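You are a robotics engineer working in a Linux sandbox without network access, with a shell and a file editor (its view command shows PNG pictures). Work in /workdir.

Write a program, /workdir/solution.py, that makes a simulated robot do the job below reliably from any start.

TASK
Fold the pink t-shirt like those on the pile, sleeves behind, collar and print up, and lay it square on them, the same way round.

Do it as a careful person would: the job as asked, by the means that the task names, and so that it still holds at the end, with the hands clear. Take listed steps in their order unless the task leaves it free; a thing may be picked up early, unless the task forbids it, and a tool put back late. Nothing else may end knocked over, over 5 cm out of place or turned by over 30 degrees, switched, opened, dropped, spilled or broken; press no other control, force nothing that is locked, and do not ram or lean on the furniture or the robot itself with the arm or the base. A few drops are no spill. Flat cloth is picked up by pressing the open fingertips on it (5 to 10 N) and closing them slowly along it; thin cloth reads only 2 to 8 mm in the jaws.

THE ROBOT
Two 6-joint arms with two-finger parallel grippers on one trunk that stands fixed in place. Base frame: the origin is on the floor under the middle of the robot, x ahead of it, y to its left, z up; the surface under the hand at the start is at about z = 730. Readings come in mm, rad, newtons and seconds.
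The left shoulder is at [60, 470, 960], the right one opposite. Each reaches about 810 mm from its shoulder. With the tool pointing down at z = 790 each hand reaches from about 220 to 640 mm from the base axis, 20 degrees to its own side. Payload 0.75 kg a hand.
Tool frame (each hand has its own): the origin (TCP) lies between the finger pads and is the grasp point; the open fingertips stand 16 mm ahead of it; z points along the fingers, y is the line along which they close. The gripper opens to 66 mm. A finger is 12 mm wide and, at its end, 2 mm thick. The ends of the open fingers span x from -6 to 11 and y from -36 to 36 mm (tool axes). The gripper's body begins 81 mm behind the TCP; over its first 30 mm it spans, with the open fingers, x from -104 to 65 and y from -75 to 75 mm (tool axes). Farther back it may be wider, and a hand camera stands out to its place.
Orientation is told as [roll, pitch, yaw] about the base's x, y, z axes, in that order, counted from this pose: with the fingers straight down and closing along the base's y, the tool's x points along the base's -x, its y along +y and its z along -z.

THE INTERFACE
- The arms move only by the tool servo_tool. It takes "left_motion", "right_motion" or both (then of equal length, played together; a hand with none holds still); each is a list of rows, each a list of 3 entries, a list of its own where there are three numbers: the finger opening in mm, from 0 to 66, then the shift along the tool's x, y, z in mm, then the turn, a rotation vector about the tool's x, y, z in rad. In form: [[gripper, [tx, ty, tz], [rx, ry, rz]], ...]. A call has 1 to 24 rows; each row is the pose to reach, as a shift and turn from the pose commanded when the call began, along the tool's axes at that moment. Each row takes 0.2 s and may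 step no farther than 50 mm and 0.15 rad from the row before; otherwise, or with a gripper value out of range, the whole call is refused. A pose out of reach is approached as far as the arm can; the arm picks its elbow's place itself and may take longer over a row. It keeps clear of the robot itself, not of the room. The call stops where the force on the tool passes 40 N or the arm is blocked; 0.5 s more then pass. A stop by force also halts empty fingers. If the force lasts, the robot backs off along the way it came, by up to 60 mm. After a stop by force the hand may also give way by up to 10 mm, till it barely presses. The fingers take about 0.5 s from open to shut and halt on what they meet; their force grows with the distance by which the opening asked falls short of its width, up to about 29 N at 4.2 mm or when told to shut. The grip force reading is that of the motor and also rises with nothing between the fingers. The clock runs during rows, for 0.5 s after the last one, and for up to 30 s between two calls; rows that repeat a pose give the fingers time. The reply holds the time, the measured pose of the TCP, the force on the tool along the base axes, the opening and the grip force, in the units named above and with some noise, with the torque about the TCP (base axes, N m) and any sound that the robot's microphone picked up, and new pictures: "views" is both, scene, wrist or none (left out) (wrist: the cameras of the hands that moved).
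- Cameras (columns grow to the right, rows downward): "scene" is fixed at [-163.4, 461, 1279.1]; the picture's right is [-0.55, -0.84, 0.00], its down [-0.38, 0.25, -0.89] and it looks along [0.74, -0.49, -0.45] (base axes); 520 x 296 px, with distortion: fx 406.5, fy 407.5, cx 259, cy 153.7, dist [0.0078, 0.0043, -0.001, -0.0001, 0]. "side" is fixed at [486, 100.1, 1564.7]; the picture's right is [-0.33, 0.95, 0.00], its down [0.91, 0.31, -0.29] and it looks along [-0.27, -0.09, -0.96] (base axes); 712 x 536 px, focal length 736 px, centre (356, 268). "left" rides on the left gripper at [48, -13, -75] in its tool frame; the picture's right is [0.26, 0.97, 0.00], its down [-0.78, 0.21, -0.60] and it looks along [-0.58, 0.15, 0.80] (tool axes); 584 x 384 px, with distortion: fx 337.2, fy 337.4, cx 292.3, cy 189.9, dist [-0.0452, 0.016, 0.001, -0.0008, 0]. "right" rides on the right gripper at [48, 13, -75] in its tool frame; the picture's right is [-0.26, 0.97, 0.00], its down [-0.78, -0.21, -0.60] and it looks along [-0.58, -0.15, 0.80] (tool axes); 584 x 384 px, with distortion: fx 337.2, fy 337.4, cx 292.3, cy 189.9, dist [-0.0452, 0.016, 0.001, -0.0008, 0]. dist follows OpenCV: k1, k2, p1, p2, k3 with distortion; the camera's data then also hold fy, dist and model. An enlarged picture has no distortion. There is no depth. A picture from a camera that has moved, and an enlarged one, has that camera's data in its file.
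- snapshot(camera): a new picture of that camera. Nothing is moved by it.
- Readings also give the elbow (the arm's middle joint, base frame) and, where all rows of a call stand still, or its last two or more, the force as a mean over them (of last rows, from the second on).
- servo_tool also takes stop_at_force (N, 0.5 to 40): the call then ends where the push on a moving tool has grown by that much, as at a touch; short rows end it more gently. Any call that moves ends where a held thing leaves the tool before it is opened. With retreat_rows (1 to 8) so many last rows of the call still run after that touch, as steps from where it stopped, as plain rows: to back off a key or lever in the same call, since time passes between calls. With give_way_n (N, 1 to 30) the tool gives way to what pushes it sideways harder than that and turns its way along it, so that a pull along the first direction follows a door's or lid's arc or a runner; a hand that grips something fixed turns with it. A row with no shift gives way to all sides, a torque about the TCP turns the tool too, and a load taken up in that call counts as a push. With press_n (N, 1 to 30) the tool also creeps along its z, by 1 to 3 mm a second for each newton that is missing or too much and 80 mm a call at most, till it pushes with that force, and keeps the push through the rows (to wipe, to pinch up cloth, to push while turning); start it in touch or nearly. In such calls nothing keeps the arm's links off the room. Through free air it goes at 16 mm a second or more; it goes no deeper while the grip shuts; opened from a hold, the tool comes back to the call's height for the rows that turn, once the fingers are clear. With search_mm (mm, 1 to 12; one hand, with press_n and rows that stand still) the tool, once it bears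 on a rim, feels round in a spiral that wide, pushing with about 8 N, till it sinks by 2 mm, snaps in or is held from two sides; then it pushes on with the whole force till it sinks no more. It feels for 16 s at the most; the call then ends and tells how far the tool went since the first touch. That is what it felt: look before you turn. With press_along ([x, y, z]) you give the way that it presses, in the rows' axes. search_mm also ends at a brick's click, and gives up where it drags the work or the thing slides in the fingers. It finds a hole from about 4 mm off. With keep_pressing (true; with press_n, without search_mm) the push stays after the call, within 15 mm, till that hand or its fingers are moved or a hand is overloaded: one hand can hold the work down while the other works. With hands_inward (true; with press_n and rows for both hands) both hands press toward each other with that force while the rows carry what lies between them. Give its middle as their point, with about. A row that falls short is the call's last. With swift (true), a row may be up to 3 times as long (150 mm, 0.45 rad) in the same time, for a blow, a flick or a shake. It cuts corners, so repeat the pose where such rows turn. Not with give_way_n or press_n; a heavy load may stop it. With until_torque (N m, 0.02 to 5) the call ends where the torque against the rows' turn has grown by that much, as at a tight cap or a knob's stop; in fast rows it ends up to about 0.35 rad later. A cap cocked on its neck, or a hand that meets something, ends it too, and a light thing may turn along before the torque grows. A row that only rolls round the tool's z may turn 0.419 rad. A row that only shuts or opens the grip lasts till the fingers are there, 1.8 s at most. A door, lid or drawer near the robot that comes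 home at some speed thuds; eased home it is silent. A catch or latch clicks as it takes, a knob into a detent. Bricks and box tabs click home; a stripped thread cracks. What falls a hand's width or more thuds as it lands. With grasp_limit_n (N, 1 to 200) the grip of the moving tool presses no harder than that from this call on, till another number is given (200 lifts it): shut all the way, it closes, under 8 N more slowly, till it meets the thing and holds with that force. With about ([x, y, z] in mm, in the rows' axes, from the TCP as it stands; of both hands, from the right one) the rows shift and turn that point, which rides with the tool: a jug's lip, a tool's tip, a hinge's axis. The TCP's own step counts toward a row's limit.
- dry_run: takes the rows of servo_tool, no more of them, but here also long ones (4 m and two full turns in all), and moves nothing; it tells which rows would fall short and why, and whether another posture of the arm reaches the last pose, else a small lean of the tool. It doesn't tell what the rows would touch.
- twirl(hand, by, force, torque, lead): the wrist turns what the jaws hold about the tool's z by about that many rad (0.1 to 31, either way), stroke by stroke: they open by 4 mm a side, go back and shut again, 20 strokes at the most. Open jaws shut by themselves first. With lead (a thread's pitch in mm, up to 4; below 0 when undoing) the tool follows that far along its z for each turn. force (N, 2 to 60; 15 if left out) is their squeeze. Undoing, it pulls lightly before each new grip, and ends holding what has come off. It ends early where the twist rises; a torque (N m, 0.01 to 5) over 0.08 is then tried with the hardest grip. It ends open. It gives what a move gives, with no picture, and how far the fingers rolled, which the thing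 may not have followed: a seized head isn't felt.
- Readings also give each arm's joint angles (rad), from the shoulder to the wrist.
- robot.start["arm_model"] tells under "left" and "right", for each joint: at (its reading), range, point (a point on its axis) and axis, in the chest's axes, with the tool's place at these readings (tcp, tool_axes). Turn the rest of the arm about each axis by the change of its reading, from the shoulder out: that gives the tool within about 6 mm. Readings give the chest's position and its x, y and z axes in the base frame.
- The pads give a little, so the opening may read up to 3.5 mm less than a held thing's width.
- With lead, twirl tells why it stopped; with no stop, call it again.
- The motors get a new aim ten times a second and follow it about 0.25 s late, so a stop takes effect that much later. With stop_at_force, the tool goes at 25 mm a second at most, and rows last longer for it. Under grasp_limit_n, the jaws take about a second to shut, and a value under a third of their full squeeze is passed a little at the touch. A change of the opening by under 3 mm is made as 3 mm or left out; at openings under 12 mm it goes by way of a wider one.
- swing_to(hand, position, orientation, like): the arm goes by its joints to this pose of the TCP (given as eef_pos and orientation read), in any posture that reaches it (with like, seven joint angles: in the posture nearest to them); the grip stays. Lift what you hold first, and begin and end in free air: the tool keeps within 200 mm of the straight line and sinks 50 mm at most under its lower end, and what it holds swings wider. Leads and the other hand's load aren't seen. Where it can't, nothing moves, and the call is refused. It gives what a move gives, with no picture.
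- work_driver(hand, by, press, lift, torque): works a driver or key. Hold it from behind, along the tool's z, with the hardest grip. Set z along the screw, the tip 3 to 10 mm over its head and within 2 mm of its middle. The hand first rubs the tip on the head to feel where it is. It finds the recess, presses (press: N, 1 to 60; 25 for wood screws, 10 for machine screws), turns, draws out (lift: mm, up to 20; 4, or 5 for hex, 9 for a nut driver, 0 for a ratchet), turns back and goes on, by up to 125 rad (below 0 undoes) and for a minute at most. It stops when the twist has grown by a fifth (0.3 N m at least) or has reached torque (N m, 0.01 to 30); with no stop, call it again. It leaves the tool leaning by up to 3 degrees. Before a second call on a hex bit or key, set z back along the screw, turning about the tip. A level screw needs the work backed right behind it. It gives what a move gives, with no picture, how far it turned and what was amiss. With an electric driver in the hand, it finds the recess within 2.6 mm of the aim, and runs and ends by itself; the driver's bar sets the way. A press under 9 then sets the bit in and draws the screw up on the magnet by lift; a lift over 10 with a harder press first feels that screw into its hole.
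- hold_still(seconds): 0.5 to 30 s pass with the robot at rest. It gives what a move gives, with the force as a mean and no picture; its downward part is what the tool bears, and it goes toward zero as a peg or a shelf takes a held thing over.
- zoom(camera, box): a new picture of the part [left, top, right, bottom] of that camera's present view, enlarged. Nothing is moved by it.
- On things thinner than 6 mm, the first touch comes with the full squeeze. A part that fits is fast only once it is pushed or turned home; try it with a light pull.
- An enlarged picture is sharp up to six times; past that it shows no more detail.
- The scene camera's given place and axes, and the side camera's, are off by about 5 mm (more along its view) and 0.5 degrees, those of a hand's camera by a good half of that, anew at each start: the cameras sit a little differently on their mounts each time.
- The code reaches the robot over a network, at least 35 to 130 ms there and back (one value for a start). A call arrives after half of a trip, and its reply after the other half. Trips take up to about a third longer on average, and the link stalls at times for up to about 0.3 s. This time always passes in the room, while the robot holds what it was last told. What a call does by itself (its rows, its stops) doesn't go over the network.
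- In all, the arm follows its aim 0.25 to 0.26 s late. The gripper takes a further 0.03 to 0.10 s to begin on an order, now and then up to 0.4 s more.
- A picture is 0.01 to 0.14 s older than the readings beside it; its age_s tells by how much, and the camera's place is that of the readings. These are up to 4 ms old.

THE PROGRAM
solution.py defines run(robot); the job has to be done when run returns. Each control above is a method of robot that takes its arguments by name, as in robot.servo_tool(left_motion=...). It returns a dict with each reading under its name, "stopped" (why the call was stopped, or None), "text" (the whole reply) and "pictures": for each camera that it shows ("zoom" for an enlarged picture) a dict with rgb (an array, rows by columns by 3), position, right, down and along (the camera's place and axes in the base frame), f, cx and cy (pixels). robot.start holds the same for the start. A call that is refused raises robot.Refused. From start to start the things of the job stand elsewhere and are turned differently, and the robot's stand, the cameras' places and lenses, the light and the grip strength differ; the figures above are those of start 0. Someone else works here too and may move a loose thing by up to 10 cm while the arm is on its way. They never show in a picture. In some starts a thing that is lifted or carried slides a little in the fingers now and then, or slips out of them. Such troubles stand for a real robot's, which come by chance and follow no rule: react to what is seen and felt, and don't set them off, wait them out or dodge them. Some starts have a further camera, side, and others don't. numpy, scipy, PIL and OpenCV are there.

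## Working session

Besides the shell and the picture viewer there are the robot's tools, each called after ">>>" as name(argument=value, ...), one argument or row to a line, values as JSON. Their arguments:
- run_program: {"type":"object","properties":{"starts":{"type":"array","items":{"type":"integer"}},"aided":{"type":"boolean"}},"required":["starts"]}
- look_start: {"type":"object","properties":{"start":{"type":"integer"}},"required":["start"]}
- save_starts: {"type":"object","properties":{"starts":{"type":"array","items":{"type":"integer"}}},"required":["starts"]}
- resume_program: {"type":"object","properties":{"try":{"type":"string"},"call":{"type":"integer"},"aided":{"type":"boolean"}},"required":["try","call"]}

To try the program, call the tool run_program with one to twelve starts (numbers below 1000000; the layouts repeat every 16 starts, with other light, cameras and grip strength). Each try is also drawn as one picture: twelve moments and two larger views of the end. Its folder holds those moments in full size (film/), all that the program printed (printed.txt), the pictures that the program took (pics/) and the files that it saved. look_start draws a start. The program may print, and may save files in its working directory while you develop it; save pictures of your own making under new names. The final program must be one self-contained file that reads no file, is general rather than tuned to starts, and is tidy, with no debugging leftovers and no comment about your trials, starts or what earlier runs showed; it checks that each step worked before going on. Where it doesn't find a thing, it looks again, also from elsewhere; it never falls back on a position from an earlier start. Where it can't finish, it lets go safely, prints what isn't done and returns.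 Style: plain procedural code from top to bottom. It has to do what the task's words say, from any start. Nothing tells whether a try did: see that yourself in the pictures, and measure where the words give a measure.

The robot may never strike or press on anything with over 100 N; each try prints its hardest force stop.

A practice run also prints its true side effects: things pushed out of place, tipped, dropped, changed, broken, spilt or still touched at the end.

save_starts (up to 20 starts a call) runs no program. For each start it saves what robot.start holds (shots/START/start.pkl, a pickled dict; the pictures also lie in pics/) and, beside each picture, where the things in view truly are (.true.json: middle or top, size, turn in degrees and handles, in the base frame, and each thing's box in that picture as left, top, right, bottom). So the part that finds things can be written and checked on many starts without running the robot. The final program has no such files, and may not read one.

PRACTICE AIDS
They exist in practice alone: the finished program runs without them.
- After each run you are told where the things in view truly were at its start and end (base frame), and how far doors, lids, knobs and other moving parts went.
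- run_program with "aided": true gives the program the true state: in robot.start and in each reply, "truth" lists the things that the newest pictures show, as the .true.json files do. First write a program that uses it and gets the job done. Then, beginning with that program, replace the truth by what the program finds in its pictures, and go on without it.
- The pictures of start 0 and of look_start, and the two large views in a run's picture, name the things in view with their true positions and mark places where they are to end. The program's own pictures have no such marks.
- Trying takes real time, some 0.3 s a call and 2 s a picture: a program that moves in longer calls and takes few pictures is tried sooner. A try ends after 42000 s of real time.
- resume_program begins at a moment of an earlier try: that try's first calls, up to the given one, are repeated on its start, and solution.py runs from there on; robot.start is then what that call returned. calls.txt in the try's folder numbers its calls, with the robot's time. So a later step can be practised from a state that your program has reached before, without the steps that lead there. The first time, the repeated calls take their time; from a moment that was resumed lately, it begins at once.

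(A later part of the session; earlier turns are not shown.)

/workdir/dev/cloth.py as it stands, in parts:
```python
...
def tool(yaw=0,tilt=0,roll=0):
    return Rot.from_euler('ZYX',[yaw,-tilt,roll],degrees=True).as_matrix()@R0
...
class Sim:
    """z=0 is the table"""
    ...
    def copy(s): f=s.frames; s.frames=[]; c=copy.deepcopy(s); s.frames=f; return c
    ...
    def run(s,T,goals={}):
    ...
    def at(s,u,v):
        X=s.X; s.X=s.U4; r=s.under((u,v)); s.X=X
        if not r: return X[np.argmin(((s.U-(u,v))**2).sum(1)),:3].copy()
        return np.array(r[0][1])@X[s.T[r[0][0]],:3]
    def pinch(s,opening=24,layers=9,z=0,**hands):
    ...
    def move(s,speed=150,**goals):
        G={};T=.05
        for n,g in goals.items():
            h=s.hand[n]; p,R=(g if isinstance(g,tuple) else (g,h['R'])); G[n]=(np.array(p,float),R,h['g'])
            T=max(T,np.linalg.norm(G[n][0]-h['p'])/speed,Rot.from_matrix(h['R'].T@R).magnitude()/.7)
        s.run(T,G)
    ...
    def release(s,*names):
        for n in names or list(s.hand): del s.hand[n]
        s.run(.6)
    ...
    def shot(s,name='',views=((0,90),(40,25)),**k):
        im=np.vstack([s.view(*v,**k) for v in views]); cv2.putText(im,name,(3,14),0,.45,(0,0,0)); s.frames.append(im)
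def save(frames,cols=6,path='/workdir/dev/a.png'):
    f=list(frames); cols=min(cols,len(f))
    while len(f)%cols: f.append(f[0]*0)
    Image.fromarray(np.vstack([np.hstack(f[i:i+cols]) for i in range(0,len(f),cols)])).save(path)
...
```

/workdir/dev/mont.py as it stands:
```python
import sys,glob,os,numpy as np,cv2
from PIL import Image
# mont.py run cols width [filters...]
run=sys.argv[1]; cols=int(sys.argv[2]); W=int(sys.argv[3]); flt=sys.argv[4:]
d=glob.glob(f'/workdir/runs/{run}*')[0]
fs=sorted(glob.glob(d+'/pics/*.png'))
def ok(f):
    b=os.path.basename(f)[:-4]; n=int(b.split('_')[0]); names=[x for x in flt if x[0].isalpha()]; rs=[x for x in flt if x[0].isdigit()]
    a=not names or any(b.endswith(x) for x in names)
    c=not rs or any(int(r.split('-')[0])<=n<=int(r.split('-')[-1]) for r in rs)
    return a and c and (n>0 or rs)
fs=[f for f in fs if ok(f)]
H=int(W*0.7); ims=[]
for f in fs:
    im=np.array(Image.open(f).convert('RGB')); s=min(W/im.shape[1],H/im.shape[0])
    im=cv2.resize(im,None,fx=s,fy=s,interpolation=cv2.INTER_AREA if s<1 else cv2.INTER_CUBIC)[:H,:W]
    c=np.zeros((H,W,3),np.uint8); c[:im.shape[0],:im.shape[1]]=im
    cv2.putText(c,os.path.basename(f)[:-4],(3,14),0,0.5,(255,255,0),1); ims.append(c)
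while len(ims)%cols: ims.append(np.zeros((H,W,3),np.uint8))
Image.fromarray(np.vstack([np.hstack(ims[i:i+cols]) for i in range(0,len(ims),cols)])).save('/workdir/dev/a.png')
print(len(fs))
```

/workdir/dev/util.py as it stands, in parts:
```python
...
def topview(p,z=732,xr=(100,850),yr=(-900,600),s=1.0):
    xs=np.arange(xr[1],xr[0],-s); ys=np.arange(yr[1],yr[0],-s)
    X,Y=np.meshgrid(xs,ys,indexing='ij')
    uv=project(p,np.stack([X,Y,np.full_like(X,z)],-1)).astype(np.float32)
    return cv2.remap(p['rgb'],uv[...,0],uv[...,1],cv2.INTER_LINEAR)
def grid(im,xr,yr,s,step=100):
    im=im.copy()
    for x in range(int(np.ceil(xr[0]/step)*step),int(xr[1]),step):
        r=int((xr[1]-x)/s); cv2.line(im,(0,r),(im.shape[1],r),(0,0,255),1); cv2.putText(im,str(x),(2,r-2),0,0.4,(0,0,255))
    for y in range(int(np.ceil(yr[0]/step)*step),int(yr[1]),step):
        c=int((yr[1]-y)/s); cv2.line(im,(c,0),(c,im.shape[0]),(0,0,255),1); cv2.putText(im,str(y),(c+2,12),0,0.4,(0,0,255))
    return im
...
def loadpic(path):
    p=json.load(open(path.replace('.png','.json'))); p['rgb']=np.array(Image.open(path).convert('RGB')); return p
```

>>> run_program(
  starts=[2,3,4,14,0,15],
  aided=true,
)

```text
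start 2: the program ran to its end; ended at 50 s after 43 calls; force stops 0; side effects: none; picture: runs/009_start2/film.png
truly, at the start (base frame, mm): stencilled pink t-shirt middle [446.0, -35.0, 732.0], its own corners (two of the hem, then the upper outer ends) [[213.0, 130.0, 732.0], [216.0, -203.0, 732.0], [563.0, -286.0, 733.0], [559.0, 218.0, 733.0]], the middle of its top edge [649.0, -33.0, 732.0], 100% lying open; folded green t-shirt middle [422.0, -545.0, 761.0], turned -60.0 degrees; folded yellow t-shirt middle [428.0, -540.0, 740.0], turned -62.0 degrees
truly, at the end (base frame, mm): stencilled pink t-shirt middle [375.0, 3.0, 736.0], its own corners (two of the hem, then the upper outer ends) [[424.0, -224.0, 745.0], [335.0, -222.0, 738.0], [431.0, 116.0, 741.0], [546.0, 89.0, 731.0]], the middle of its top edge [349.0, 205.0, 732.0], 63% lying open; folded green t-shirt middle [422.0, -545.0, 761.0], turned -60.0 degrees; folded yellow t-shirt middle [428.0, -540.0, 740.0], turned -62.0 degrees
mode 0
[near] t=4.1 real=11 | l [483 93 745] c[-1 6 -5] F[ 1 -2 3] w24.2/0.1 | r [318 -80 743] c[-7 -1 -6] F[1 1 2] w23.5/0.0
    TRUE {'centre': [430, 17, 732], 'top_z': 739, 'own_corners': [[262, -209, 732], [590, -212, 732], [685, 114, 731], [182, 140, 732]], 'lies_open': 1.0, 'neck': [438, 215, 732]}
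[near] t=13.8 real=130 | l [524 184 744] c[ -2  9 -11] F[ 1 -1 2] w40.2/0.1 | r [ 520 -190 744] c[ -3 -4 -13] F[1 1 1] w39.5/0.1
[closing] t=17.2 real=195 | l [528 182 729] c[ -6  8 -14] F[1 1 7] w10.2/1.2 | r [ 522 -189 734] c[ -5 -4 -14] F[-2 -2 8] w9.1/1.3
[shut] t=18.7 real=231 | l [520 186 732] c[2 4 5] F[ 6 -2 -3] w3.8/10.7 | r [ 516 -192 736] c[ 1 -1 6] F[ 8 4 -3] w3.5/31.1
[hang] t=21.8 real=306 | l [ 603 180 1074] c[-3 5 6] F[10 -5 3] w3.8/10.6 | r [ 602 -192 1068] c[-2 -3 12] F[ 1 0 -2] w3.5/31.1
[down] t=26.3 real=399 | l [276 182 740] c[ -6  7 -12] F[ 0 -1 2] w3.7/10.3 | r [ 275 -192 738] c[ -7 -5 -10] F[2 0 3] w3.4/30.5
    TRUE {'centre': [380, 12, 735], 'top_z': 751, 'own_corners': [[498, -220, 732], [333, -214, 738], [429, 123, 737], [563, 114, 731]], 'lies_open': 0.73, 'neck': [345, 211, 732]}
[near] t=33.3 real=467 | l [542 98 742] c[ 1  9 -12] F[ 1 -1 2] w39.7/0.1 | r [ 473 -210 744] c[ -2 -6 -10] F[1 1 0] w40.3/0.0
[closing] t=36.5 real=533 | l [535 100 731] c[-13  4 -14] F[10 -5 8] w9.1/1.4 | r [ 462 -212 733] c[-12 -4 -13] F[6 4 7] w9.8/0.9
[shut] t=37.8 real=560 | l [521 103 732] c[1 1 7] F[ 9 -6 -2] w0.0/0.1 | r [ 453 -217 739] c[-2 0 3] F[ 5 3 -4] w2.7/10.1
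[over] t=41.2 real=614 | l [296 86 747] c[-4 6 -9] F[ 2 -1 2] w0.0/0.1 | r [ 396 -215 744] c[-8 -1 -8] F[1 1 4] w2.6/9.4
    TRUE {'centre': [375, 3, 736], 'top_z': 763, 'own_corners': [[424, -224, 745], [335, -222, 738], [431, 116, 741], [546, 89, 731]], 'lies_open': 0.63, 'neck': [349, 205, 732]}

start 3: the program ran to its end; ended at 72 s after 43 calls; force stops 0; side effects: none; picture: runs/009_start3/film.png
truly, at the start (base frame, mm): stencilled pink t-shirt middle [424.0, 12.0, 732.0], its own corners (two of the hem, then the upper outer ends) [[192.0, 177.0, 732.0], [193.0, -156.0, 732.0], [540.0, -240.0, 733.0], [537.0, 265.0, 733.0]], the middle of its top edge [627.0, 13.0, 732.0], 100% lying open; folded green t-shirt middle [439.0, -446.0, 761.0], turned -109.0 degrees; folded yellow t-shirt middle [449.0, -443.0, 740.0], turned -112.0 degrees
truly, at the end (base frame, mm): stencilled pink t-shirt middle [353.0, 10.0, 738.0], its own corners (two of the hem, then the upper outer ends) [[388.0, -214.0, 753.0], [342.0, -221.0, 743.0], [412.0, 119.0, 751.0], [327.0, 111.0, 765.0]], the middle of its top edge [352.0, 211.0, 732.0], 46% lying open; folded green t-shirt middle [439.0, -446.0, 761.0], turned -109.0 degrees; folded yellow t-shirt middle [449.0, -443.0, 740.0], turned -112.0 degrees
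mode 1
[near] t=4.0 real=5 | l [462 139 742] c[-0 5 -5] F[ 0 -0 2] w23.8/0.1 | r [295 -32 744] c[-5 -5 -7] F[1 2 2] w23.8/0.1
    TRUE {'centre': [410, 14, 732], 'top_z': 738, 'own_corners': [[237, -206, 732], [566, -218, 732], [667, 109, 732], [164, 139, 732]], 'lies_open': 1.0, 'neck': [421, 213, 732]}
[near] t=13.6 real=106 | l [510 182 742] c[ -1  6 -12] F[ 0 -0 2] w39.7/0.1 | r [ 497 -194 742] c[ -2 -5 -11] F[2 1 2] w39.7/0.0
[closing] t=37.6 real=636 | l [514 178 733] c[ -5  7 -14] F[-1 1 9] w3.5/33.0 | r [ 500 -193 734] c[ -6 -6 -14] F[-2 -1 8] w3.5/32.9
[shut] t=38.9 real=670 | l [507 182 736] c[2 3 5] F[ 7 -4 -2] w3.5/33.0 | r [ 494 -196 738] c[ 1 -2 4] F[ 8 4 -3] w3.5/33.3
[hang] t=42.2 real=747 | l [ 602 182 1071] c[-2 3 9] F[12 -6 3] w3.5/32.6 | r [ 602 -194 1069] c[-2 -1 11] F[7 3 1] w3.5/32.8
[down] t=46.8 real=836 | l [275 182 739] c[ -6  6 -11] F[ 2 -0 3] w3.5/32.9 | r [ 276 -193 739] c[ -8 -3 -10] F[0 2 4] w3.5/32.7
    TRUE {'centre': [385, 16, 734], 'top_z': 749, 'own_corners': [[514, -212, 732], [335, -214, 742], [428, 126, 736], [581, 125, 731]], 'lies_open': 0.76, 'neck': [349, 215, 732]}
[near] t=53.9 real=896 | l [559 109 741] c[-1 6 -9] F[ 2 -1 3] w40.3/0.1 | r [ 490 -200 742] c[ -3 -6 -10] F[1 0 2] w40.6/0.0
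[closing] t=58.2 real=988 | l [552 110 734] c[-13  2 -14] F[ 9 -4 7] w2.6/11.6 | r [ 481 -202 733] c[-14 -5 -13] F[8 3 8] w3.2/32.9
[shut] t=59.5 real=1016 | l [539 111 735] c[-0 0 7] F[ 8 -5 -1] w2.3/11.7 | r [ 468 -206 738] c[-1 -1 4] F[ 7 4 -3] w3.2/33.0
[over] t=63.1 real=1077 | l [314 99 747] c[-5 5 -7] F[ 2 -1 2] w2.3/11.7 | r [ 411 -204 746] c[-8 -3 -9] F[2 1 4] w3.2/32.9
    TRUE {'centre': [353, 10, 738], 'top_z': 768, 'own_corners': [[388, -214, 753], [342, -221, 743], [412, 119, 751], [327, 111, 765]], 'lies_open': 0.46, 'neck': [352, 211, 732]}

start 4: the program ran to its end; ended at 55 s after 43 calls; force stops 0; side effects: none; picture: runs/009_start4/film.png
truly, at the start (base frame, mm): stencilled pink t-shirt middle [428.0, 103.0, 732.0], its own corners (two of the hem, then the upper outer ends) [[196.0, 269.0, 732.0], [197.0, -64.0, 732.0], [544.0, -149.0, 733.0], [542.0, 356.0, 733.0]], the middle of its top edge [631.0, 104.0, 732.0], 100% lying open; folded green t-shirt middle [378.0, -385.0, 761.0], turned -91.0 degrees
truly, at the end (base frame, mm): stencilled pink t-shirt middle [347.0, 6.0, 738.0], its own corners (two of the hem, then the upper outer ends) [[364.0, -218.0, 751.0], [347.0, -221.0, 745.0], [400.0, 122.0, 751.0], [316.0, 110.0, 748.0]], the middle of its top edge [357.0, 206.0, 732.0], 44% lying open; folded green t-shirt middle [378.0, -385.0, 761.0], turned -91.0 degrees; folded yellow t-shirt middle [388.0, -383.0, 740.0], turned -93.0 degrees; shut orange tin middle [308.0, -658.0, 740.0], turned -110.0 degrees; shut green tin middle [357.0, -725.0, 740.0], turned -85.0 degrees
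mode 2
[near] t=4.5 real=9 | l [467 231 741] c[-3 6 -6] F[ 1 -0 2] w24.2/0.1 | r [299 58 741] c[-6 -2 -8] F[2 1 2] w24.5/0.0
    TRUE {'centre': [403, 14, 732], 'top_z': 739, 'own_corners': [[241, -212, 732], [570, -212, 732], [654, 124, 732], [150, 124, 731]], 'lies_open': 1.0, 'neck': [402, 212, 732]}
[near] t=14.8 real=139 | l [500 186 742] c[ -3  5 -13] F[ 2 -0 1] w40.2/0.1 | r [ 499 -189 742] c[ 0 -6 -10] F[1 0 2] w39.5/0.1
[closing] t=18.9 real=229 | l [501 184 731] c[ -4  5 -14] F[-3 2 8] w3.0/31.3 | r [ 501 -188 733] c[ -2 -7 -14] F[-4 -2 8] w3.6/28.9
[shut] t=20.3 real=266 | l [496 186 736] c[1 2 3] F[ 5 -4 -3] w3.0/31.3 | r [ 495 -191 737] c[ 4 -4 4] F[ 7 4 -4] w3.5/29.7
[hang] t=23.5 real=331 | l [ 601 180 1072] c[-1 5 8] F[12 -6 5] w2.9/30.5 | r [ 600 -195 1071] c[-0 -0 9] F[11 6 4] w3.5/28.5
[down] t=28.5 real=439 | l [275 184 739] c[ -6  5 -13] F[ 0 -1 2] w2.9/31.5 | r [ 276 -192 738] c[ -5 -6 -11] F[2 0 4] w3.4/28.4
    TRUE {'centre': [384, 12, 734], 'top_z': 756, 'own_corners': [[509, -215, 732], [340, -216, 743], [418, 129, 737], [572, 115, 731]], 'lies_open': 0.75, 'neck': [350, 210, 732]}
[near] t=35.9 real=512 | l [552 103 743] c[ -2  5 -10] F[ 2 -0 2] w39.8/0.1 | r [ 485 -207 743] c[ -0 -6 -10] F[1 1 2] w40.4/0.1
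[closing] t=39.7 real=589 | l [545 103 731] c[-15  1 -14] F[10 -4 7] w3.2/27.8 | r [ 475 -209 732] c[-10 -5 -13] F[8 3 9] w3.2/28.0
[shut] t=41.2 real=621 | l [533 103 732] c[-3 1 7] F[ 9 -7 -1] w3.2/27.3 | r [ 463 -213 737] c[ 1 -1 4] F[ 6 5 -4] w3.1/28.0
[over] t=44.8 real=695 | l [305 92 745] c[-4 -2 -4] F[-3 4 2] w3.1/27.9 | r [ 405 -211 745] c[-4 -5 -9] F[2 1 3] w3.1/27.8
    TRUE {'centre': [347, 6, 738], 'top_z': 767, 'own_corners': [[364, -218, 751], [347, -221, 745], [400, 122, 751], [316, 110, 748]], 'lies_open': 0.44, 'neck': [357, 206, 732]}

start 14: the program ran to its end; ended at 61 s after 43 calls; force stops 0; side effects: none; picture: runs/009_start14/film.png
truly, at the start (base frame, mm): stencilled pink t-shirt middle [449.0, -34.0, 732.0], its own corners (two of the hem, then the upper outer ends) [[225.0, 142.0, 732.0], [211.0, -191.0, 732.0], [553.0, -291.0, 733.0], [574.0, 213.0, 733.0]], the middle of its top edge [652.0, -43.0, 732.0], 100% lying open; folded green t-shirt middle [383.0, -454.0, 761.0], turned -99.0 degrees; folded yellow t-shirt middle [393.0, -457.0, 740.0], turned -101.0 degrees
truly, at the end (base frame, mm): stencilled pink t-shirt middle [363.0, 28.0, 742.0], its own corners (two of the hem, then the upper outer ends) [[416.0, -149.0, 760.0], [351.0, -198.0, 734.0], [405.0, 132.0, 753.0], [318.0, 115.0, 746.0]], the middle of its top edge [359.0, 216.0, 732.0], 44% lying open; folded green t-shirt middle [383.0, -454.0, 761.0], turned -99.0 degrees; folded yellow t-shirt middle [393.0, -457.0, 740.0], turned -101.0 degrees
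mode 1
[near] t=3.8 real=10 | l [494 92 743] c[-1 6 -7] F[ 1 -1 1] w24.1/0.0 | r [318 -73 742] c[-4 -2 -5] F[0 0 2] w24.1/0.1
    TRUE {'centre': [437, 17, 732], 'top_z': 739, 'own_corners': [[272, -208, 732], [598, -210, 732], [691, 121, 732], [188, 133, 727]], 'lies_open': 1.0, 'neck': [441, 215, 732]}
[near] t=13.7 real=132 | l [533 188 742] c[ -4  5 -11] F[ 1 -1 1] w40.0/0.1 | r [ 530 -187 743] c[ -2 -6 -12] F[ 0 -0 2] w40.0/0.1
[closing] t=22.7 real=334 | l [534 185 732] c[ -4  5 -14] F[-5 2 7] w4.2/6.4 | r [ 532 -184 736] c[ -4 -8 -14] F[-2 -1 8] w2.6/4.7
[shut] t=24.1 real=368 | l [529 189 735] c[0 1 6] F[ 8 -4 -3] w4.0/5.9 | r [ 525 -188 737] c[ 2 -3 6] F[ 7 3 -3] w2.5/4.8
[hang] t=27.2 real=429 | l [ 601 180 1071] c[-1 5 9] F[12 -6 3] w3.8/5.0 | r [ 601 -193 1069] c[-1 -2 11] F[9 4 1] w2.5/4.1
[down] t=31.8 real=512 | l [276 183 739] c[ -7  4 -10] F[ 2 -1 3] w3.8/5.0 | r [ 275 -194 738] c[-6 -5 -9] F[1 1 3] w2.5/4.5
    TRUE {'centre': [401, 29, 737], 'top_z': 759, 'own_corners': [[513, -145, 746], [340, -198, 735], [426, 137, 737], [562, 128, 731]], 'lies_open': 0.74, 'neck': [346, 214, 732]}
[near] t=38.7 real=570 | l [547 144 742] c[-2 7 -9] F[ 0 -0 2] w39.8/0.0 | r [ 484 -168 742] c[ -2 -4 -10] F[0 0 2] w40.6/0.0
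[closing] t=43.0 real=639 | l [537 146 732] c[-11  4 -13] F[ 9 -5 8] w3.2/7.5 | r [ 474 -171 733] c[-13 -2 -13] F[6 3 8] w3.6/9.0
[shut] t=44.5 real=669 | l [527 150 732] c[-2 -0 8] F[ 9 -6 -3] w3.2/8.4 | r [ 463 -175 736] c[-1 2 6] F[ 6 4 -4] w3.6/9.1
[over] t=47.9 real=729 | l [301 130 745] c[-5 4 -9] F[ 0 -2 3] w3.2/8.9 | r [ 403 -172 746] c[-5 -2 -9] F[1 1 3] w3.6/8.9
    TRUE {'centre': [363, 28, 742], 'top_z': 769, 'own_corners': [[416, -149, 760], [351, -198, 734], [405, 132, 753], [318, 115, 746]], 'lies_open': 0.44, 'neck': [359, 216, 732]}

start 0: the program crashed; ended at 37 s after 26 calls; force stops 0; side effects: none; picture: runs/009_start0/film.png
truly, at the start (base frame, mm): stencilled pink t-shirt middle [451.0, 90.0, 732.0], its own corners (two of the hem, then the upper outer ends) [[248.0, 291.0, 732.0], [196.0, -38.0, 732.0], [525.0, -177.0, 733.0], [604.0, 321.0, 733.0]], the middle of its top edge [651.0, 58.0, 732.0], 100% lying open
truly, at the end (base frame, mm): stencilled pink t-shirt middle [461.0, -163.0, 745.0], its own corners (two of the hem, then the upper outer ends) [[488.0, -219.0, 756.0], [325.0, -220.0, 759.0], [583.0, -254.0, 731.0], [346.0, -163.0, 731.0]], the middle of its top edge [569.0, -17.0, 732.0], 38% lying open; folded green t-shirt middle [438.0, -336.0, 761.0], turned -99.0 degrees; folded yellow t-shirt middle [447.0, -339.0, 740.0], turned -101.0 degrees; shut orange tin middle [308.0, -608.0, 740.0], turned -110.0 degrees
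32]], 'lies_open': 0.98, 'neck': [432, 208, 732]}
[near] t=14.7 real=136 | l [580 191 740] c[ -4  2 -10] F[1 0 2] w39.9/0.0 | r [ 519 -181 740] c[-1 -7 -5] F[-1 0 2] w39.9/0.0
[closing] t=20.8 real=267 | l [582 187 734] c[ -7  3 -14] F[-7 4 8] w10.2/0.0 | r [ 523 -179 732] c[ -5 -7 -14] F[-1 -0 8] w9.6/0.0
[shut] t=22.7 real=314 | l [575 190 734] c[0 0 9] F[11 -4 -1] w0.3/0.1 | r [ 515 -183 733] c[ 3 -2 6] F[ 8 5 -2] w3.6/29.3
[hang] t=25.8 real=381 | l [ 600 185 1063] c[ 0 0 17] F[ 2 -0 -2] w0.0/0.2 | r [ 603 -193 1069] c[-3 -2 11] F[11 6 4] w3.3/29.3
[down] t=30.3 real=486 | l [274 184 738] c[-6 4 -7] F[-0 -1 2] w0.0/0.0 | r [ 275 -193 739] c[ -6 -4 -12] F[2 0 3] w3.3/28.9
    TRUE {'centre': [461, -163, 745], 'top_z': 786, 'own_corners': [[488, -219, 756], [325, -220, 759], [583, -254, 731], [346, -163, 731]], 'lies_open': 0.38, 'neck': [569, -17, 732]}
   TEXT ['left hand out of reach, approached as far as the arm can: row 2 (row 2: joint 6 at its end (1 is at the shoulder); short by 4.0 mm and 0.052 rad)']
[HALT] t=36.8 real=544 | l [ 272 -147 785] c[ -5 -5 -30] F[-3 8 2] w40.3/0.1 | r [ 564 -271 791] c[ -1 -5 -36] F[1 1 2] w40.3/0.1
Traceback (most recent call last):
  File "solution.py", line 183, in run
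    rotate90(min(pink()['centre'][0]-20,440)); flipfold(mode); overfold(mode)
                                                               ~~~~~~~~^^^^^^
  File "solution.py", line 170, in overfold
    pinch2({h:(at(*g),level_pose(h,P3(at(*g),-15),yaw,0,wy=2)[0]) for h,g in G.items()},shift={h:-ev for h in G},mode=mode)
    ~~~~~~^^^^^^^^^^^^^^^^^^^^^^^^^^^^^^^^^^^^^^^^^^^^^^^^^^^^^^^^^^^^^^^^^^^^^^^^^^^^^^^^^^^^^^^^^^^^^^^^^^^^^^^^^^^^^^^^^
  File "solution.py", line 134, in pinch2
    approach(gr,op,z)
    ~~~~~~~~^^^^^^^^^
  File "solution.py", line 114, in approach
    go(step=25,lean=False,**{h:(P3(p,z+25),R,opening) for h,(p,R) in gr.items()})
    ~~^^^^^^^^^^^^^^^^^^^^^^^^^^^^^^^^^^^^^^^^^^^^^^^^^^^^^^^^^^^^^^^^^^^^^^^^^^^
  File "solution.py", line 95, in go
    def go(step=40,lean=True,**goals): return path(goals,step,lean)
                                              ~~~~^^^^^^^^^^^^^^^^^
  File "solution.py", line 94, in path
    return play(out,**kw)
  File "solution.py", line 80, in play
    raise Halt()
<run_path>.Halt

start 15: the program ran to its end; ended at 58 s after 43 calls; force stops 0; side effects: none; picture: runs/009_start15/film.png
truly, at the start (base frame, mm): stencilled pink t-shirt middle [453.0, 50.0, 732.0], its own corners (two of the hem, then the upper outer ends) [[213.0, 203.0, 732.0], [231.0, -130.0, 732.0], [582.0, -196.0, 733.0], [553.0, 308.0, 733.0]], the middle of its top edge [656.0, 61.0, 732.0], 100% lying open; folded green t-shirt middle [434.0, -475.0, 761.0], turned -78.0 degrees; folded yellow t-shirt middle [444.0, -463.0, 740.0], turned -81.0 degrees
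truly, at the end (base frame, mm): stencilled pink t-shirt middle [351.0, 1.0, 738.0], its own corners (two of the hem, then the upper outer ends) [[393.0, -226.0, 755.0], [345.0, -226.0, 744.0], [389.0, 110.0, 751.0], [323.0, 109.0, 749.0]], the middle of its top edge [357.0, 204.0, 732.0], 44% lying open; folded green t-shirt middle [434.0, -475.0, 761.0], turned -78.0 degrees; folded yellow t-shirt middle [444.0, -463.0, 740.0], turned -81.0 degrees; shut orange tin middle [308.0, -708.0, 740.0], turned -110.0 degrees; shut purple tin middle [250.0, -770.0, 740.0], turned -78.0 degrees; shut green tin middle [357.0, -775.0, 740.0], turned -85.0 degrees
mode 2
[near] t=4.1 real=11 | l [485 178 742] c[-1 6 -5] F[ 1 -1 3] w24.3/0.1 | r [326 -2 744] c[-5 -2 -7] F[1 1 2] w23.8/0.1
    TRUE {'centre': [443, 14, 732], 'top_z': 739, 'own_corners': [[255, -192, 732], [584, -224, 732], [705, 92, 732], [204, 149, 732]], 'lies_open': 1.0, 'neck': [465, 209, 732]}
[near] t=14.5 real=129 | l [552 179 742] c[ -1  4 -11] F[ 1 -0 1] w40.3/0.1 | r [ 515 -193 742] c[ -1 -8 -12] F[2 1 1] w39.8/0.1
[closing] t=18.7 real=215 | l [554 177 730] c[ -4  4 -14] F[-5 3 8] w3.5/26.2 | r [ 517 -192 732] c[ -2 -8 -14] F[-1 0 8] w3.6/26.1
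[shut] t=20.1 real=259 | l [548 181 731] c[ 2 -0 7] F[ 9 -5 -4] w3.4/26.3 | r [ 510 -195 735] c[ 4 -4 5] F[ 6 4 -4] w3.6/25.9
[hang] t=23.1 real=366 | l [ 599 183 1075] c[1 2 5] F[-6 2 -4] w3.4/26.4 | r [ 601 -194 1063] c[-1 -1 17] F[ 2 1 -2] w3.6/26.2
[down] t=27.9 real=466 | l [276 184 739] c[ -6  3 -10] F[ 1 -1 2] w3.4/26.6 | r [ 276 -193 739] c[ -7 -6 -11] F[2 0 3] w3.5/26.0
    TRUE {'centre': [388, 10, 735], 'top_z': 752, 'own_corners': [[518, -219, 732], [338, -219, 743], [431, 122, 738], [566, 117, 731]], 'lies_open': 0.76, 'neck': [352, 210, 732]}
[near] t=35.3 real=545 | l [545 104 742] c[ -0  5 -10] F[ 1 -1 1] w40.4/0.0 | r [ 493 -211 742] c[ -1 -6 -12] F[1 1 1] w39.5/0.0
[closing] t=39.1 real=617 | l [540 104 732] c[-15  1 -13] F[ 9 -4 8] w3.2/27.9 | r [ 484 -214 732] c[-12 -5 -13] F[7 4 7] w3.4/24.3
[shut] t=40.5 real=651 | l [527 104 733] c[-2 0 8] F[ 9 -6 -2] w3.2/28.0 | r [ 471 -219 736] c[ 1 -1 5] F[ 7 3 -2] w3.2/24.4
[over] t=44.0 real=726 | l [300 80 745] c[-3 -2 -4] F[-3 5 2] w3.2/28.0 | r [ 414 -218 745] c[-4 -4 -9] F[1 2 3] w3.2/23.6
    TRUE {'centre': [351, 1, 738], 'top_z': 772, 'own_corners': [[393, -226, 755], [345, -226, 744], [389, 110, 751], [323, 109, 749]], 'lies_open': 0.44, 'neck': [357, 204, 732]}
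```

```bash
cd /workdir; python3 dev/mont.py 009_start4 4 480
```

```text
14
```

View /workdir/dev/a.png

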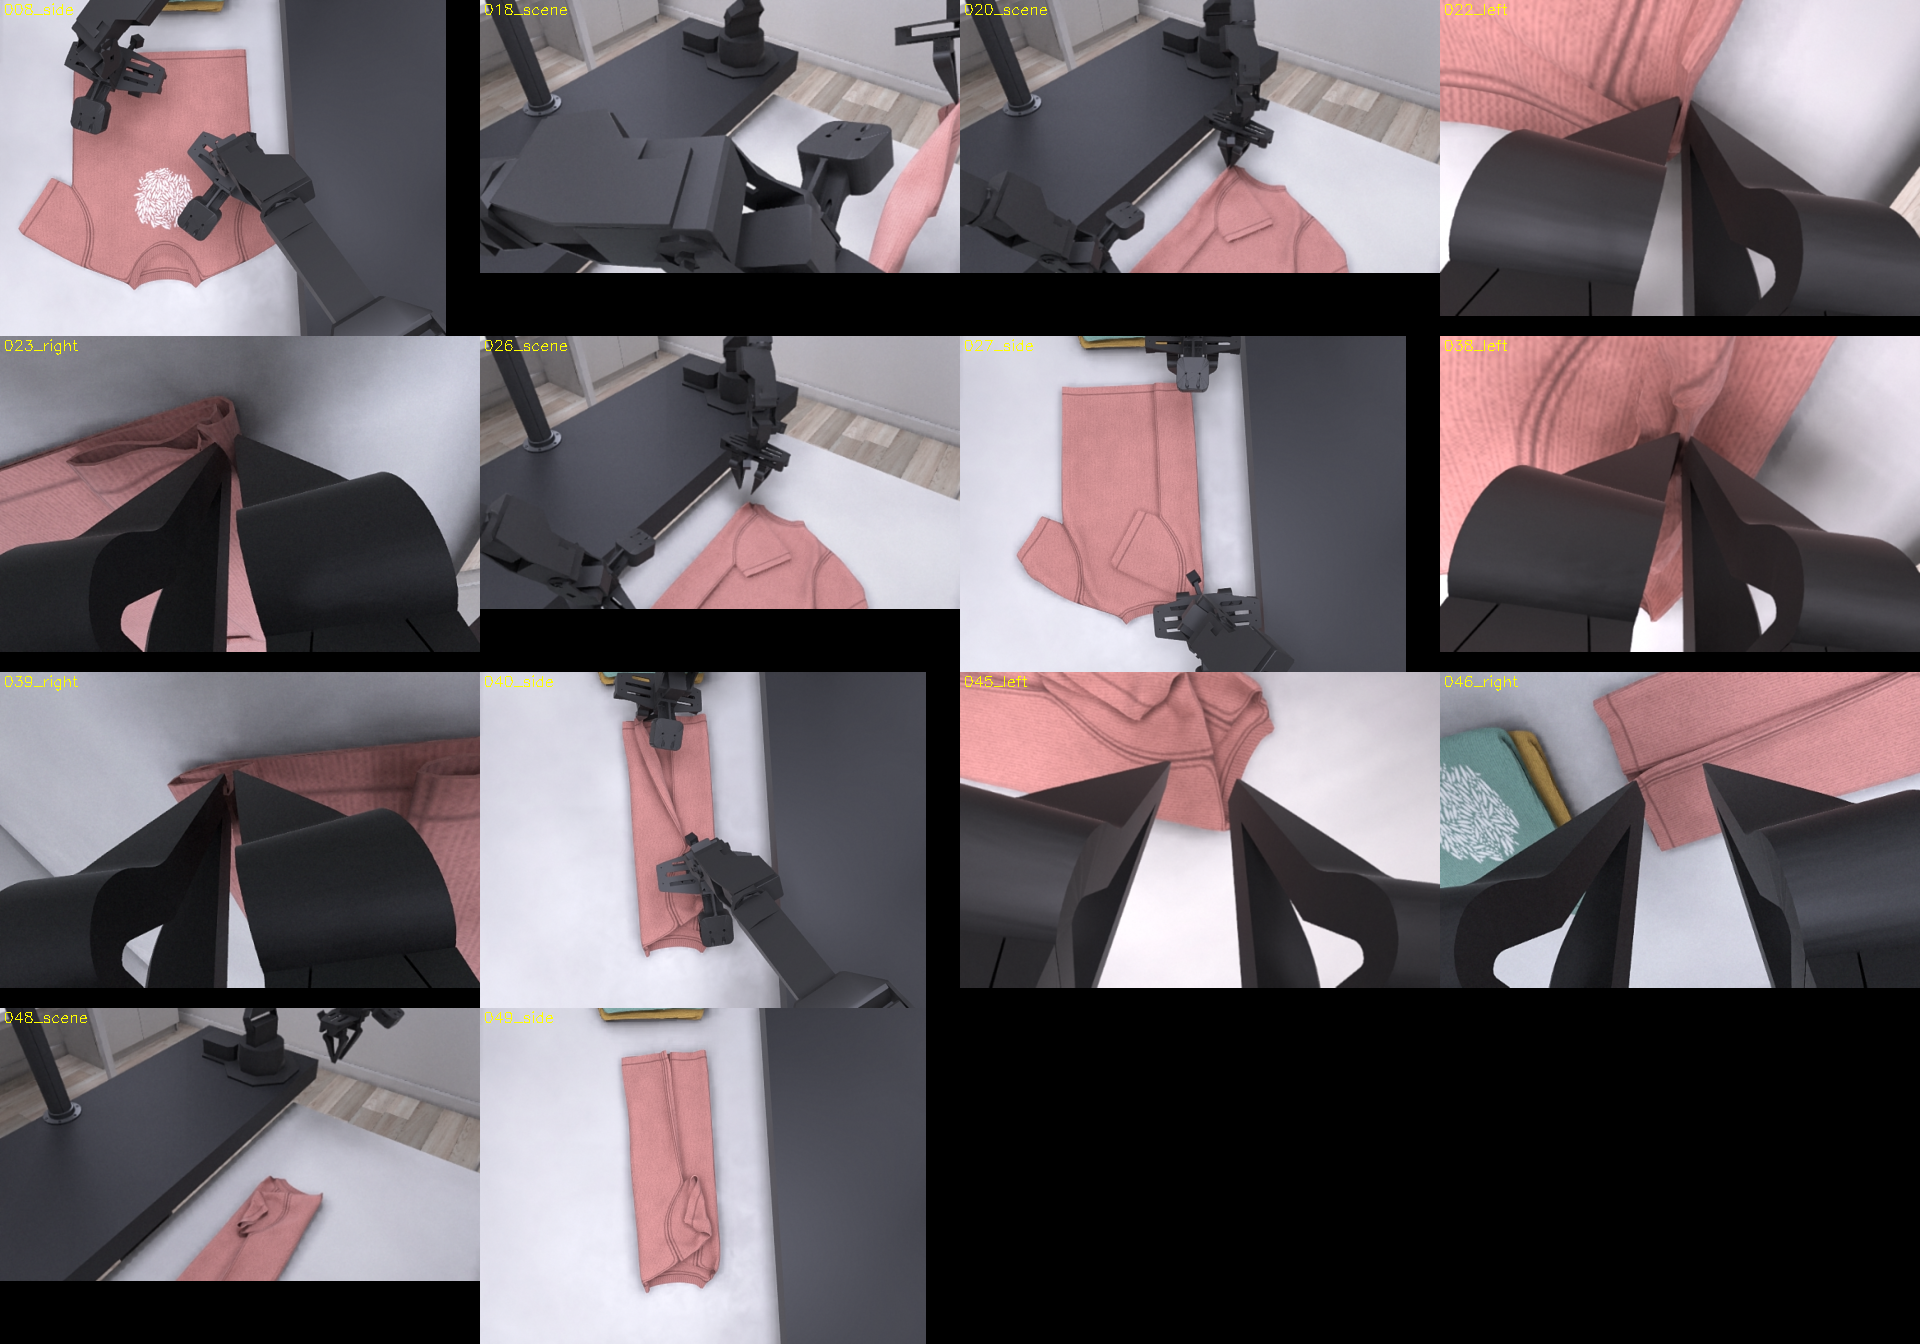

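```bash
cd /workdir/dev; cat > tv.py <<'E'
# tv.py out-cols scale run:pic ...   top views of pictures
import sys,glob,numpy as np,cv2
from util import *
cols=int(sys.argv[1]); s=float(sys.argv[2]); xr=tuple(map(float,sys.argv[3].split(','))); yr=tuple(map(float,sys.argv[4].split(','))); ims=[]
for a in sys.argv[5:]:
    run,pic,*z=a.split(':'); fs=sorted(glob.glob(f'/workdir/runs/{run}/pics/*{pic.lstrip("-")}*.png')); f=fs[-1] if pic[0]=='-' else fs[0]
    im=grid(topview(loadpic(f),float(z[0]) if z else 736,xr,yr,s),xr,yr,s); cv2.putText(im,run+' '+f.split('/')[-1],(3,im.shape[0]-5),0,.45,(255,0,0)); ims.append(im)
while len(ims)%cols: ims.append(ims[0]*0)
Image.fromarray(np.vstack([np.hstack(ims[i:i+cols]) for i in range(0,len(ims),cols)])).save('/workdir/dev/a.png')
E
python3 tv.py 3 1 220,620 -290,290 009_start4:027_side 009_start3:027_side 009_start15:027_side 009_start4:-side 009_start3:-side 009_start15:-side  009_start14:027_side 009_start14:-side 009_start2:-side
```

```text
(no output)
```

View /workdir/dev/a.png

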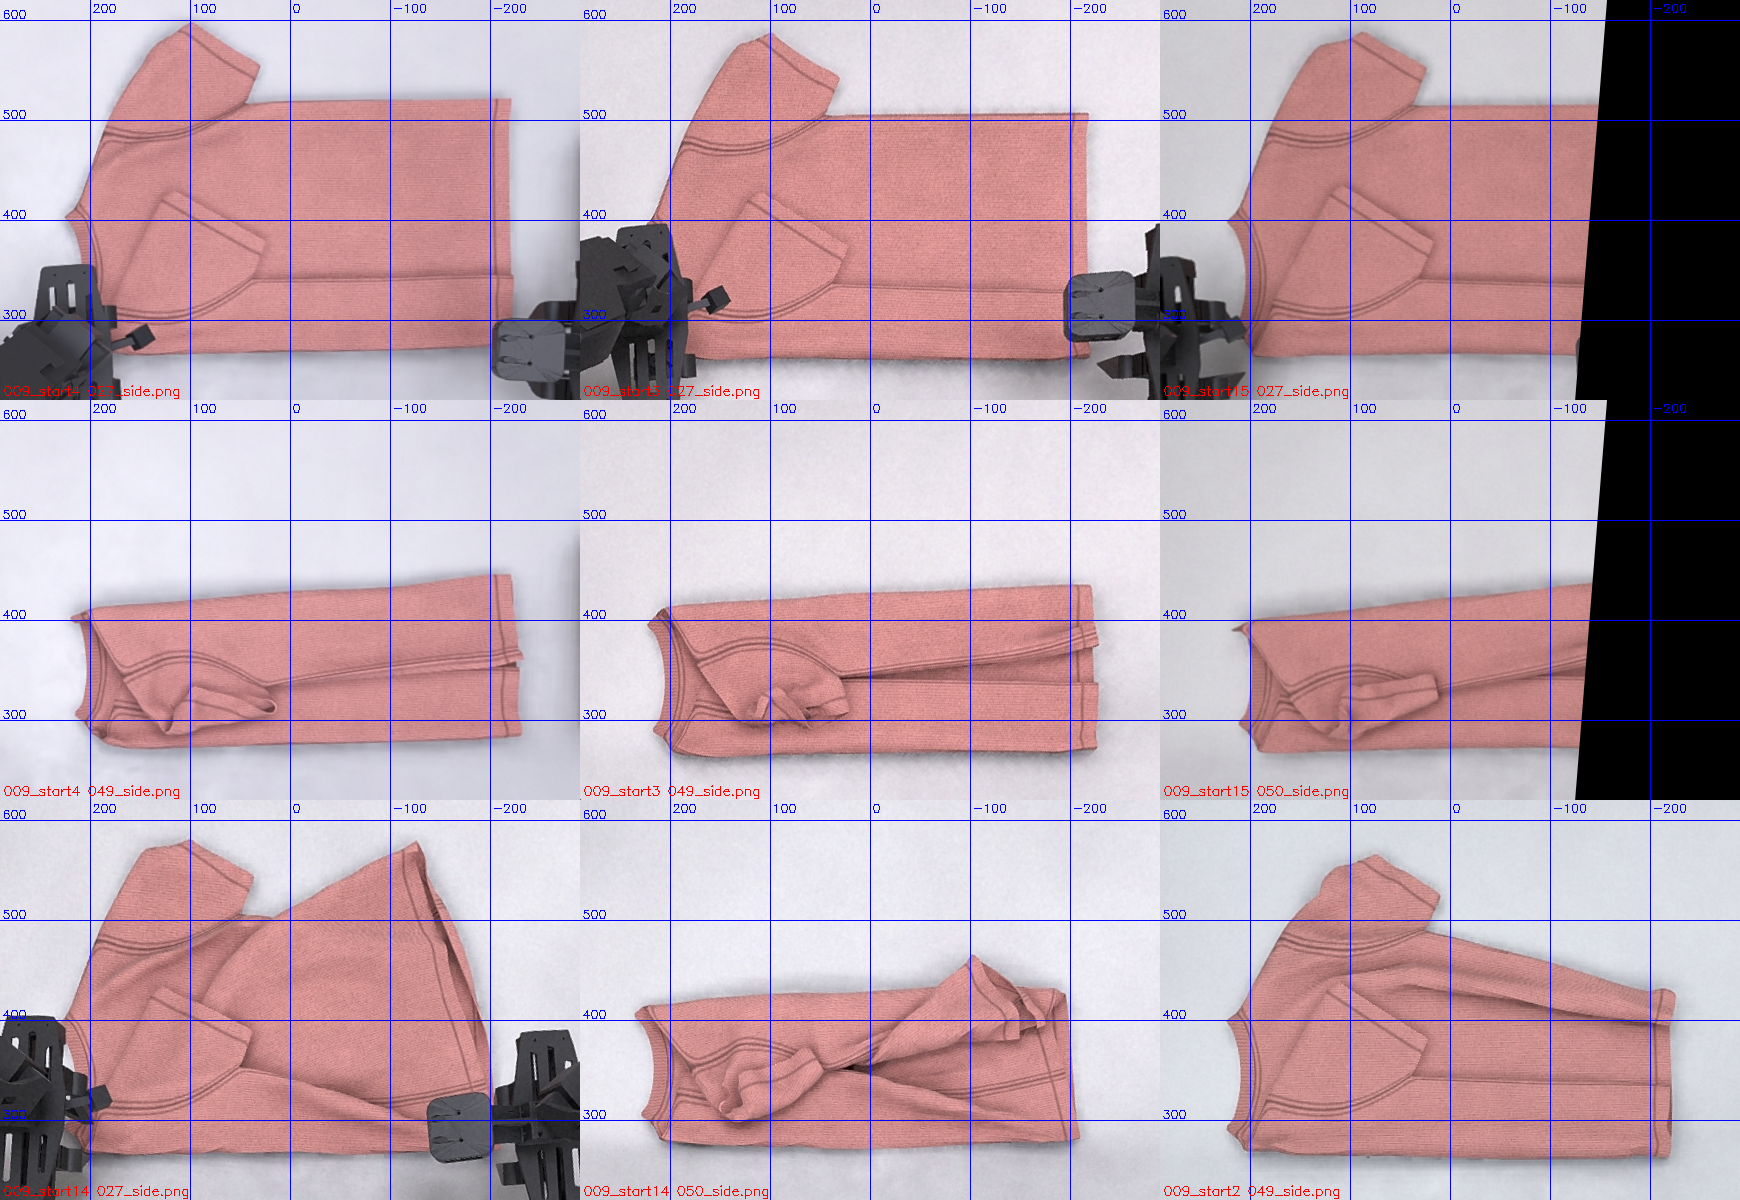

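```bash
cd /workdir/dev; cat > s6.py <<'E'
from cloth import *
import sys,pickle,time
Z=np.array([0,0,1.])
def lean(R,d,deg):
    d=np.array([d[0],d[1],0.]); return Rot.from_rotvec(np.cross(d/np.linalg.norm(d),Z)*np.radians(deg)).as_matrix()@R
def flip(s,va=94,op=40):
    s.pinch(op,a=(s.at(400,-va),tool(90)),b=(s.at(20,-va),tool(90)))
    for x,z in((520,120),(560,270),(600,340),(570,290),(450,180),(330,70),(275,9)):
        s.move(175,a=[x,185,z],b=[x,-195,z])
    s.release(); s.shot('flip',c=(420,0,0))
def over(s):
    G={'a':(328,228),'b':(18,144)}; va=94
    s.pinch(40,**{k:(s.at(*g),tool(90)) for k,g in G.items()})
    st={k:s.hand[k]['p'].copy() for k in G}
    for ph in np.linspace(0,np.pi,11)[1:]:
        s.move(**{k:(st[k]+[-(w-20-va)*(1-np.cos(ph)),0,((w-20-va)*.8+10)*np.sin(ph)+11*ph/np.pi],lean(tool(90),(1,0),25*ph/np.pi)) for k,(u,w) in G.items()})
    s.release(); s.shot('over',c=(420,0,0))
if __name__=='__main__':
    fr=[]
    for c,h in ((11,12),(14,12),(17,14)):
        t=time.time(); s=Sim(o=(420,-215),ang=90,c=c,h=h,soft=3e-5)
        flip(s); print(c,s.X[:,2].max(),[np.round(s.at(*q)) for q in((0,166),(0,-166),(347,-252),(347,252),(434,0))]); over(s); fr+=s.frames
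        print(s.X[:,2].max(),[np.round(s.at(*q)) for q in((0,166),(0,-166),(347,-252),(347,252),(434,0))],time.time()-t)
    save(fr,6)
E
python3 s6.py
```

```text
11 47.33492152141276 [array([ 512., -216.,    2.]), array([ 246., -199.,   47.]), array([351., 100.,   4.]), array([594., 134.,   2.]), array([345., 214.,   9.])]
37.908971650019396 [array([ 423., -209.,   17.]), array([ 252., -218.,    2.]), array([366.,  86.,   4.]), array([322., 111.,  19.]), array([365., 211.,  10.])] 5.32691216468811
14 35.45967143334952 [array([ 510., -217.,    2.]), array([ 237., -219.,    2.]), array([361., 104.,   8.]), array([594., 132.,   2.]), array([345., 217.,   2.])]
28.49153227684756 [array([ 424., -196.,    8.]), array([ 261., -222.,   11.]), array([381.,  98.,   5.]), array([324., 110.,  12.]), array([365., 214.,   2.])] 4.9295337200164795
17 29.87573103942014 [array([ 512., -216.,    2.]), array([ 300., -196.,   21.]), array([400., 118.,   4.]), array([592., 132.,   4.]), array([345., 217.,   3.])]
39.8024347732551 [array([ 416., -206.,   23.]), array([ 323., -199.,   21.]), array([425., 102.,   4.]), array([322., 117.,  23.]), array([364., 211.,   2.])] 3.8123691082000732
```

View /workdir/dev/a.png

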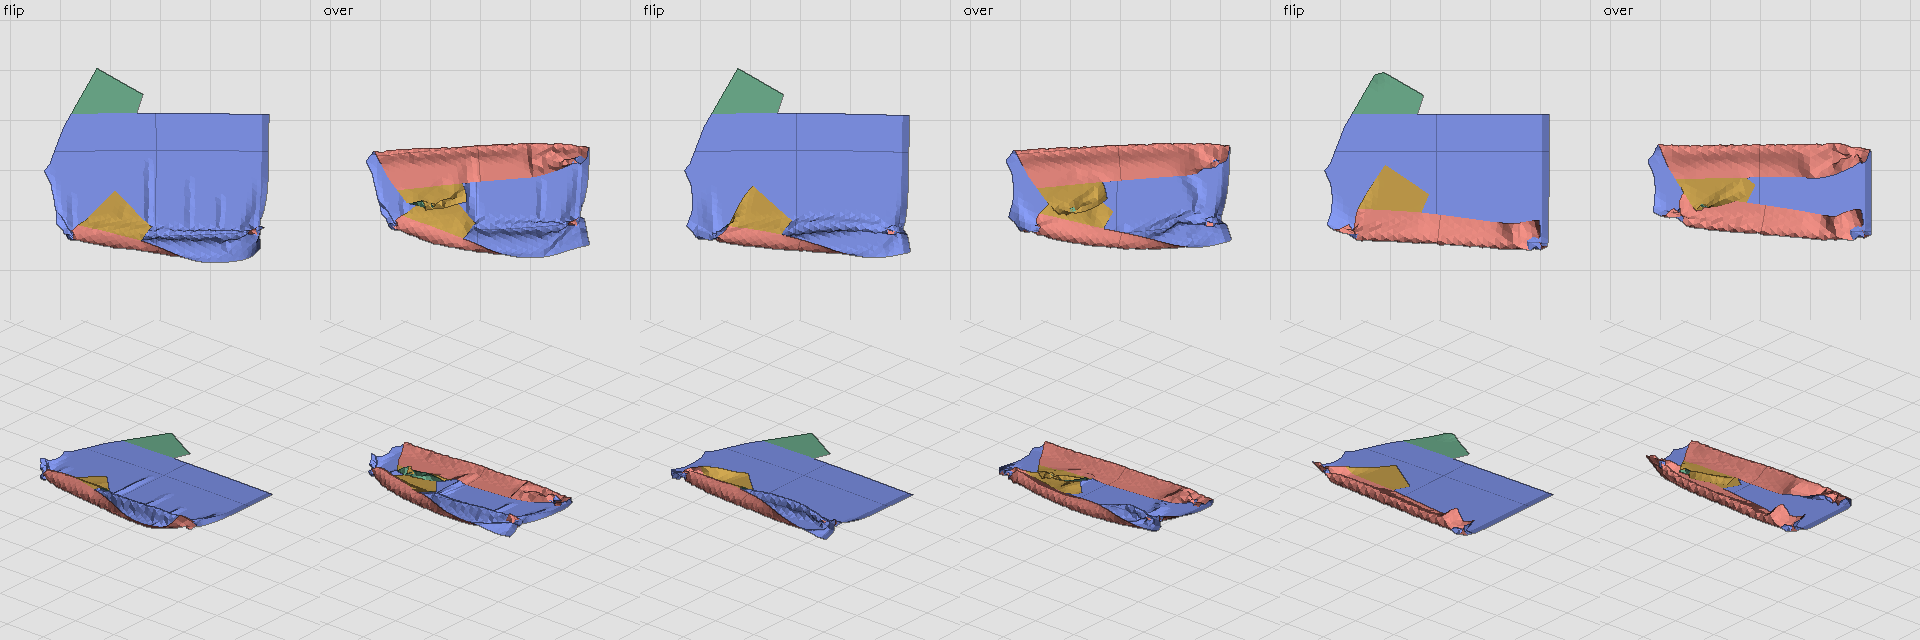

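```bash
cd /workdir/dev; cat > s7.py <<'E'
from cloth import *
import sys,pickle,time
Z=np.array([0,0,1.]); C=(420,0,0)
def under(s,sg,way,va=97,op=16):
    # way: list of (inward, height)
    A,B=s.at(405,sg*va),s.at(18,sg*va); s.pinch(op,a=(A,tool(90)),b=(B,tool(90))); A[2]=B[2]=0
    for i,(d,z) in enumerate(way):
        s.move(160,a=A+[sg*d,0,z],b=B+[sg*d,0,z])
        if z==max(w[1] for w in way): s.run(.3); s.shot('top',c=(420,0,60),views=((0,90),(80,8)))
    s.release(); s.shot('under',c=C,views=((0,90),(0,-90)))
if __name__=='__main__':
    fr=[]
    for c,way in ((15,[(15,70),(70,140),(150,168),(120,110),(60,45),(-5,10)]),(17,[(15,70),(70,140),(150,168),(120,110),(60,45),(-5,10)]),(17,[(15,70),(70,140),(175,172),(140,95),(80,35),(-5,12)])):
        t=time.time(); s=Sim(o=(420,-215),ang=90,c=c,h=13,soft=3e-5)
        under(s,-1,way); under(s,1,way); fr+=s.frames; s.frames=[]; pickle.dump(s,open(f'strip{len(fr)//4}.pkl','wb'))
    save(fr,6)
E
python3 s7.py
```

```text
(no output)
```

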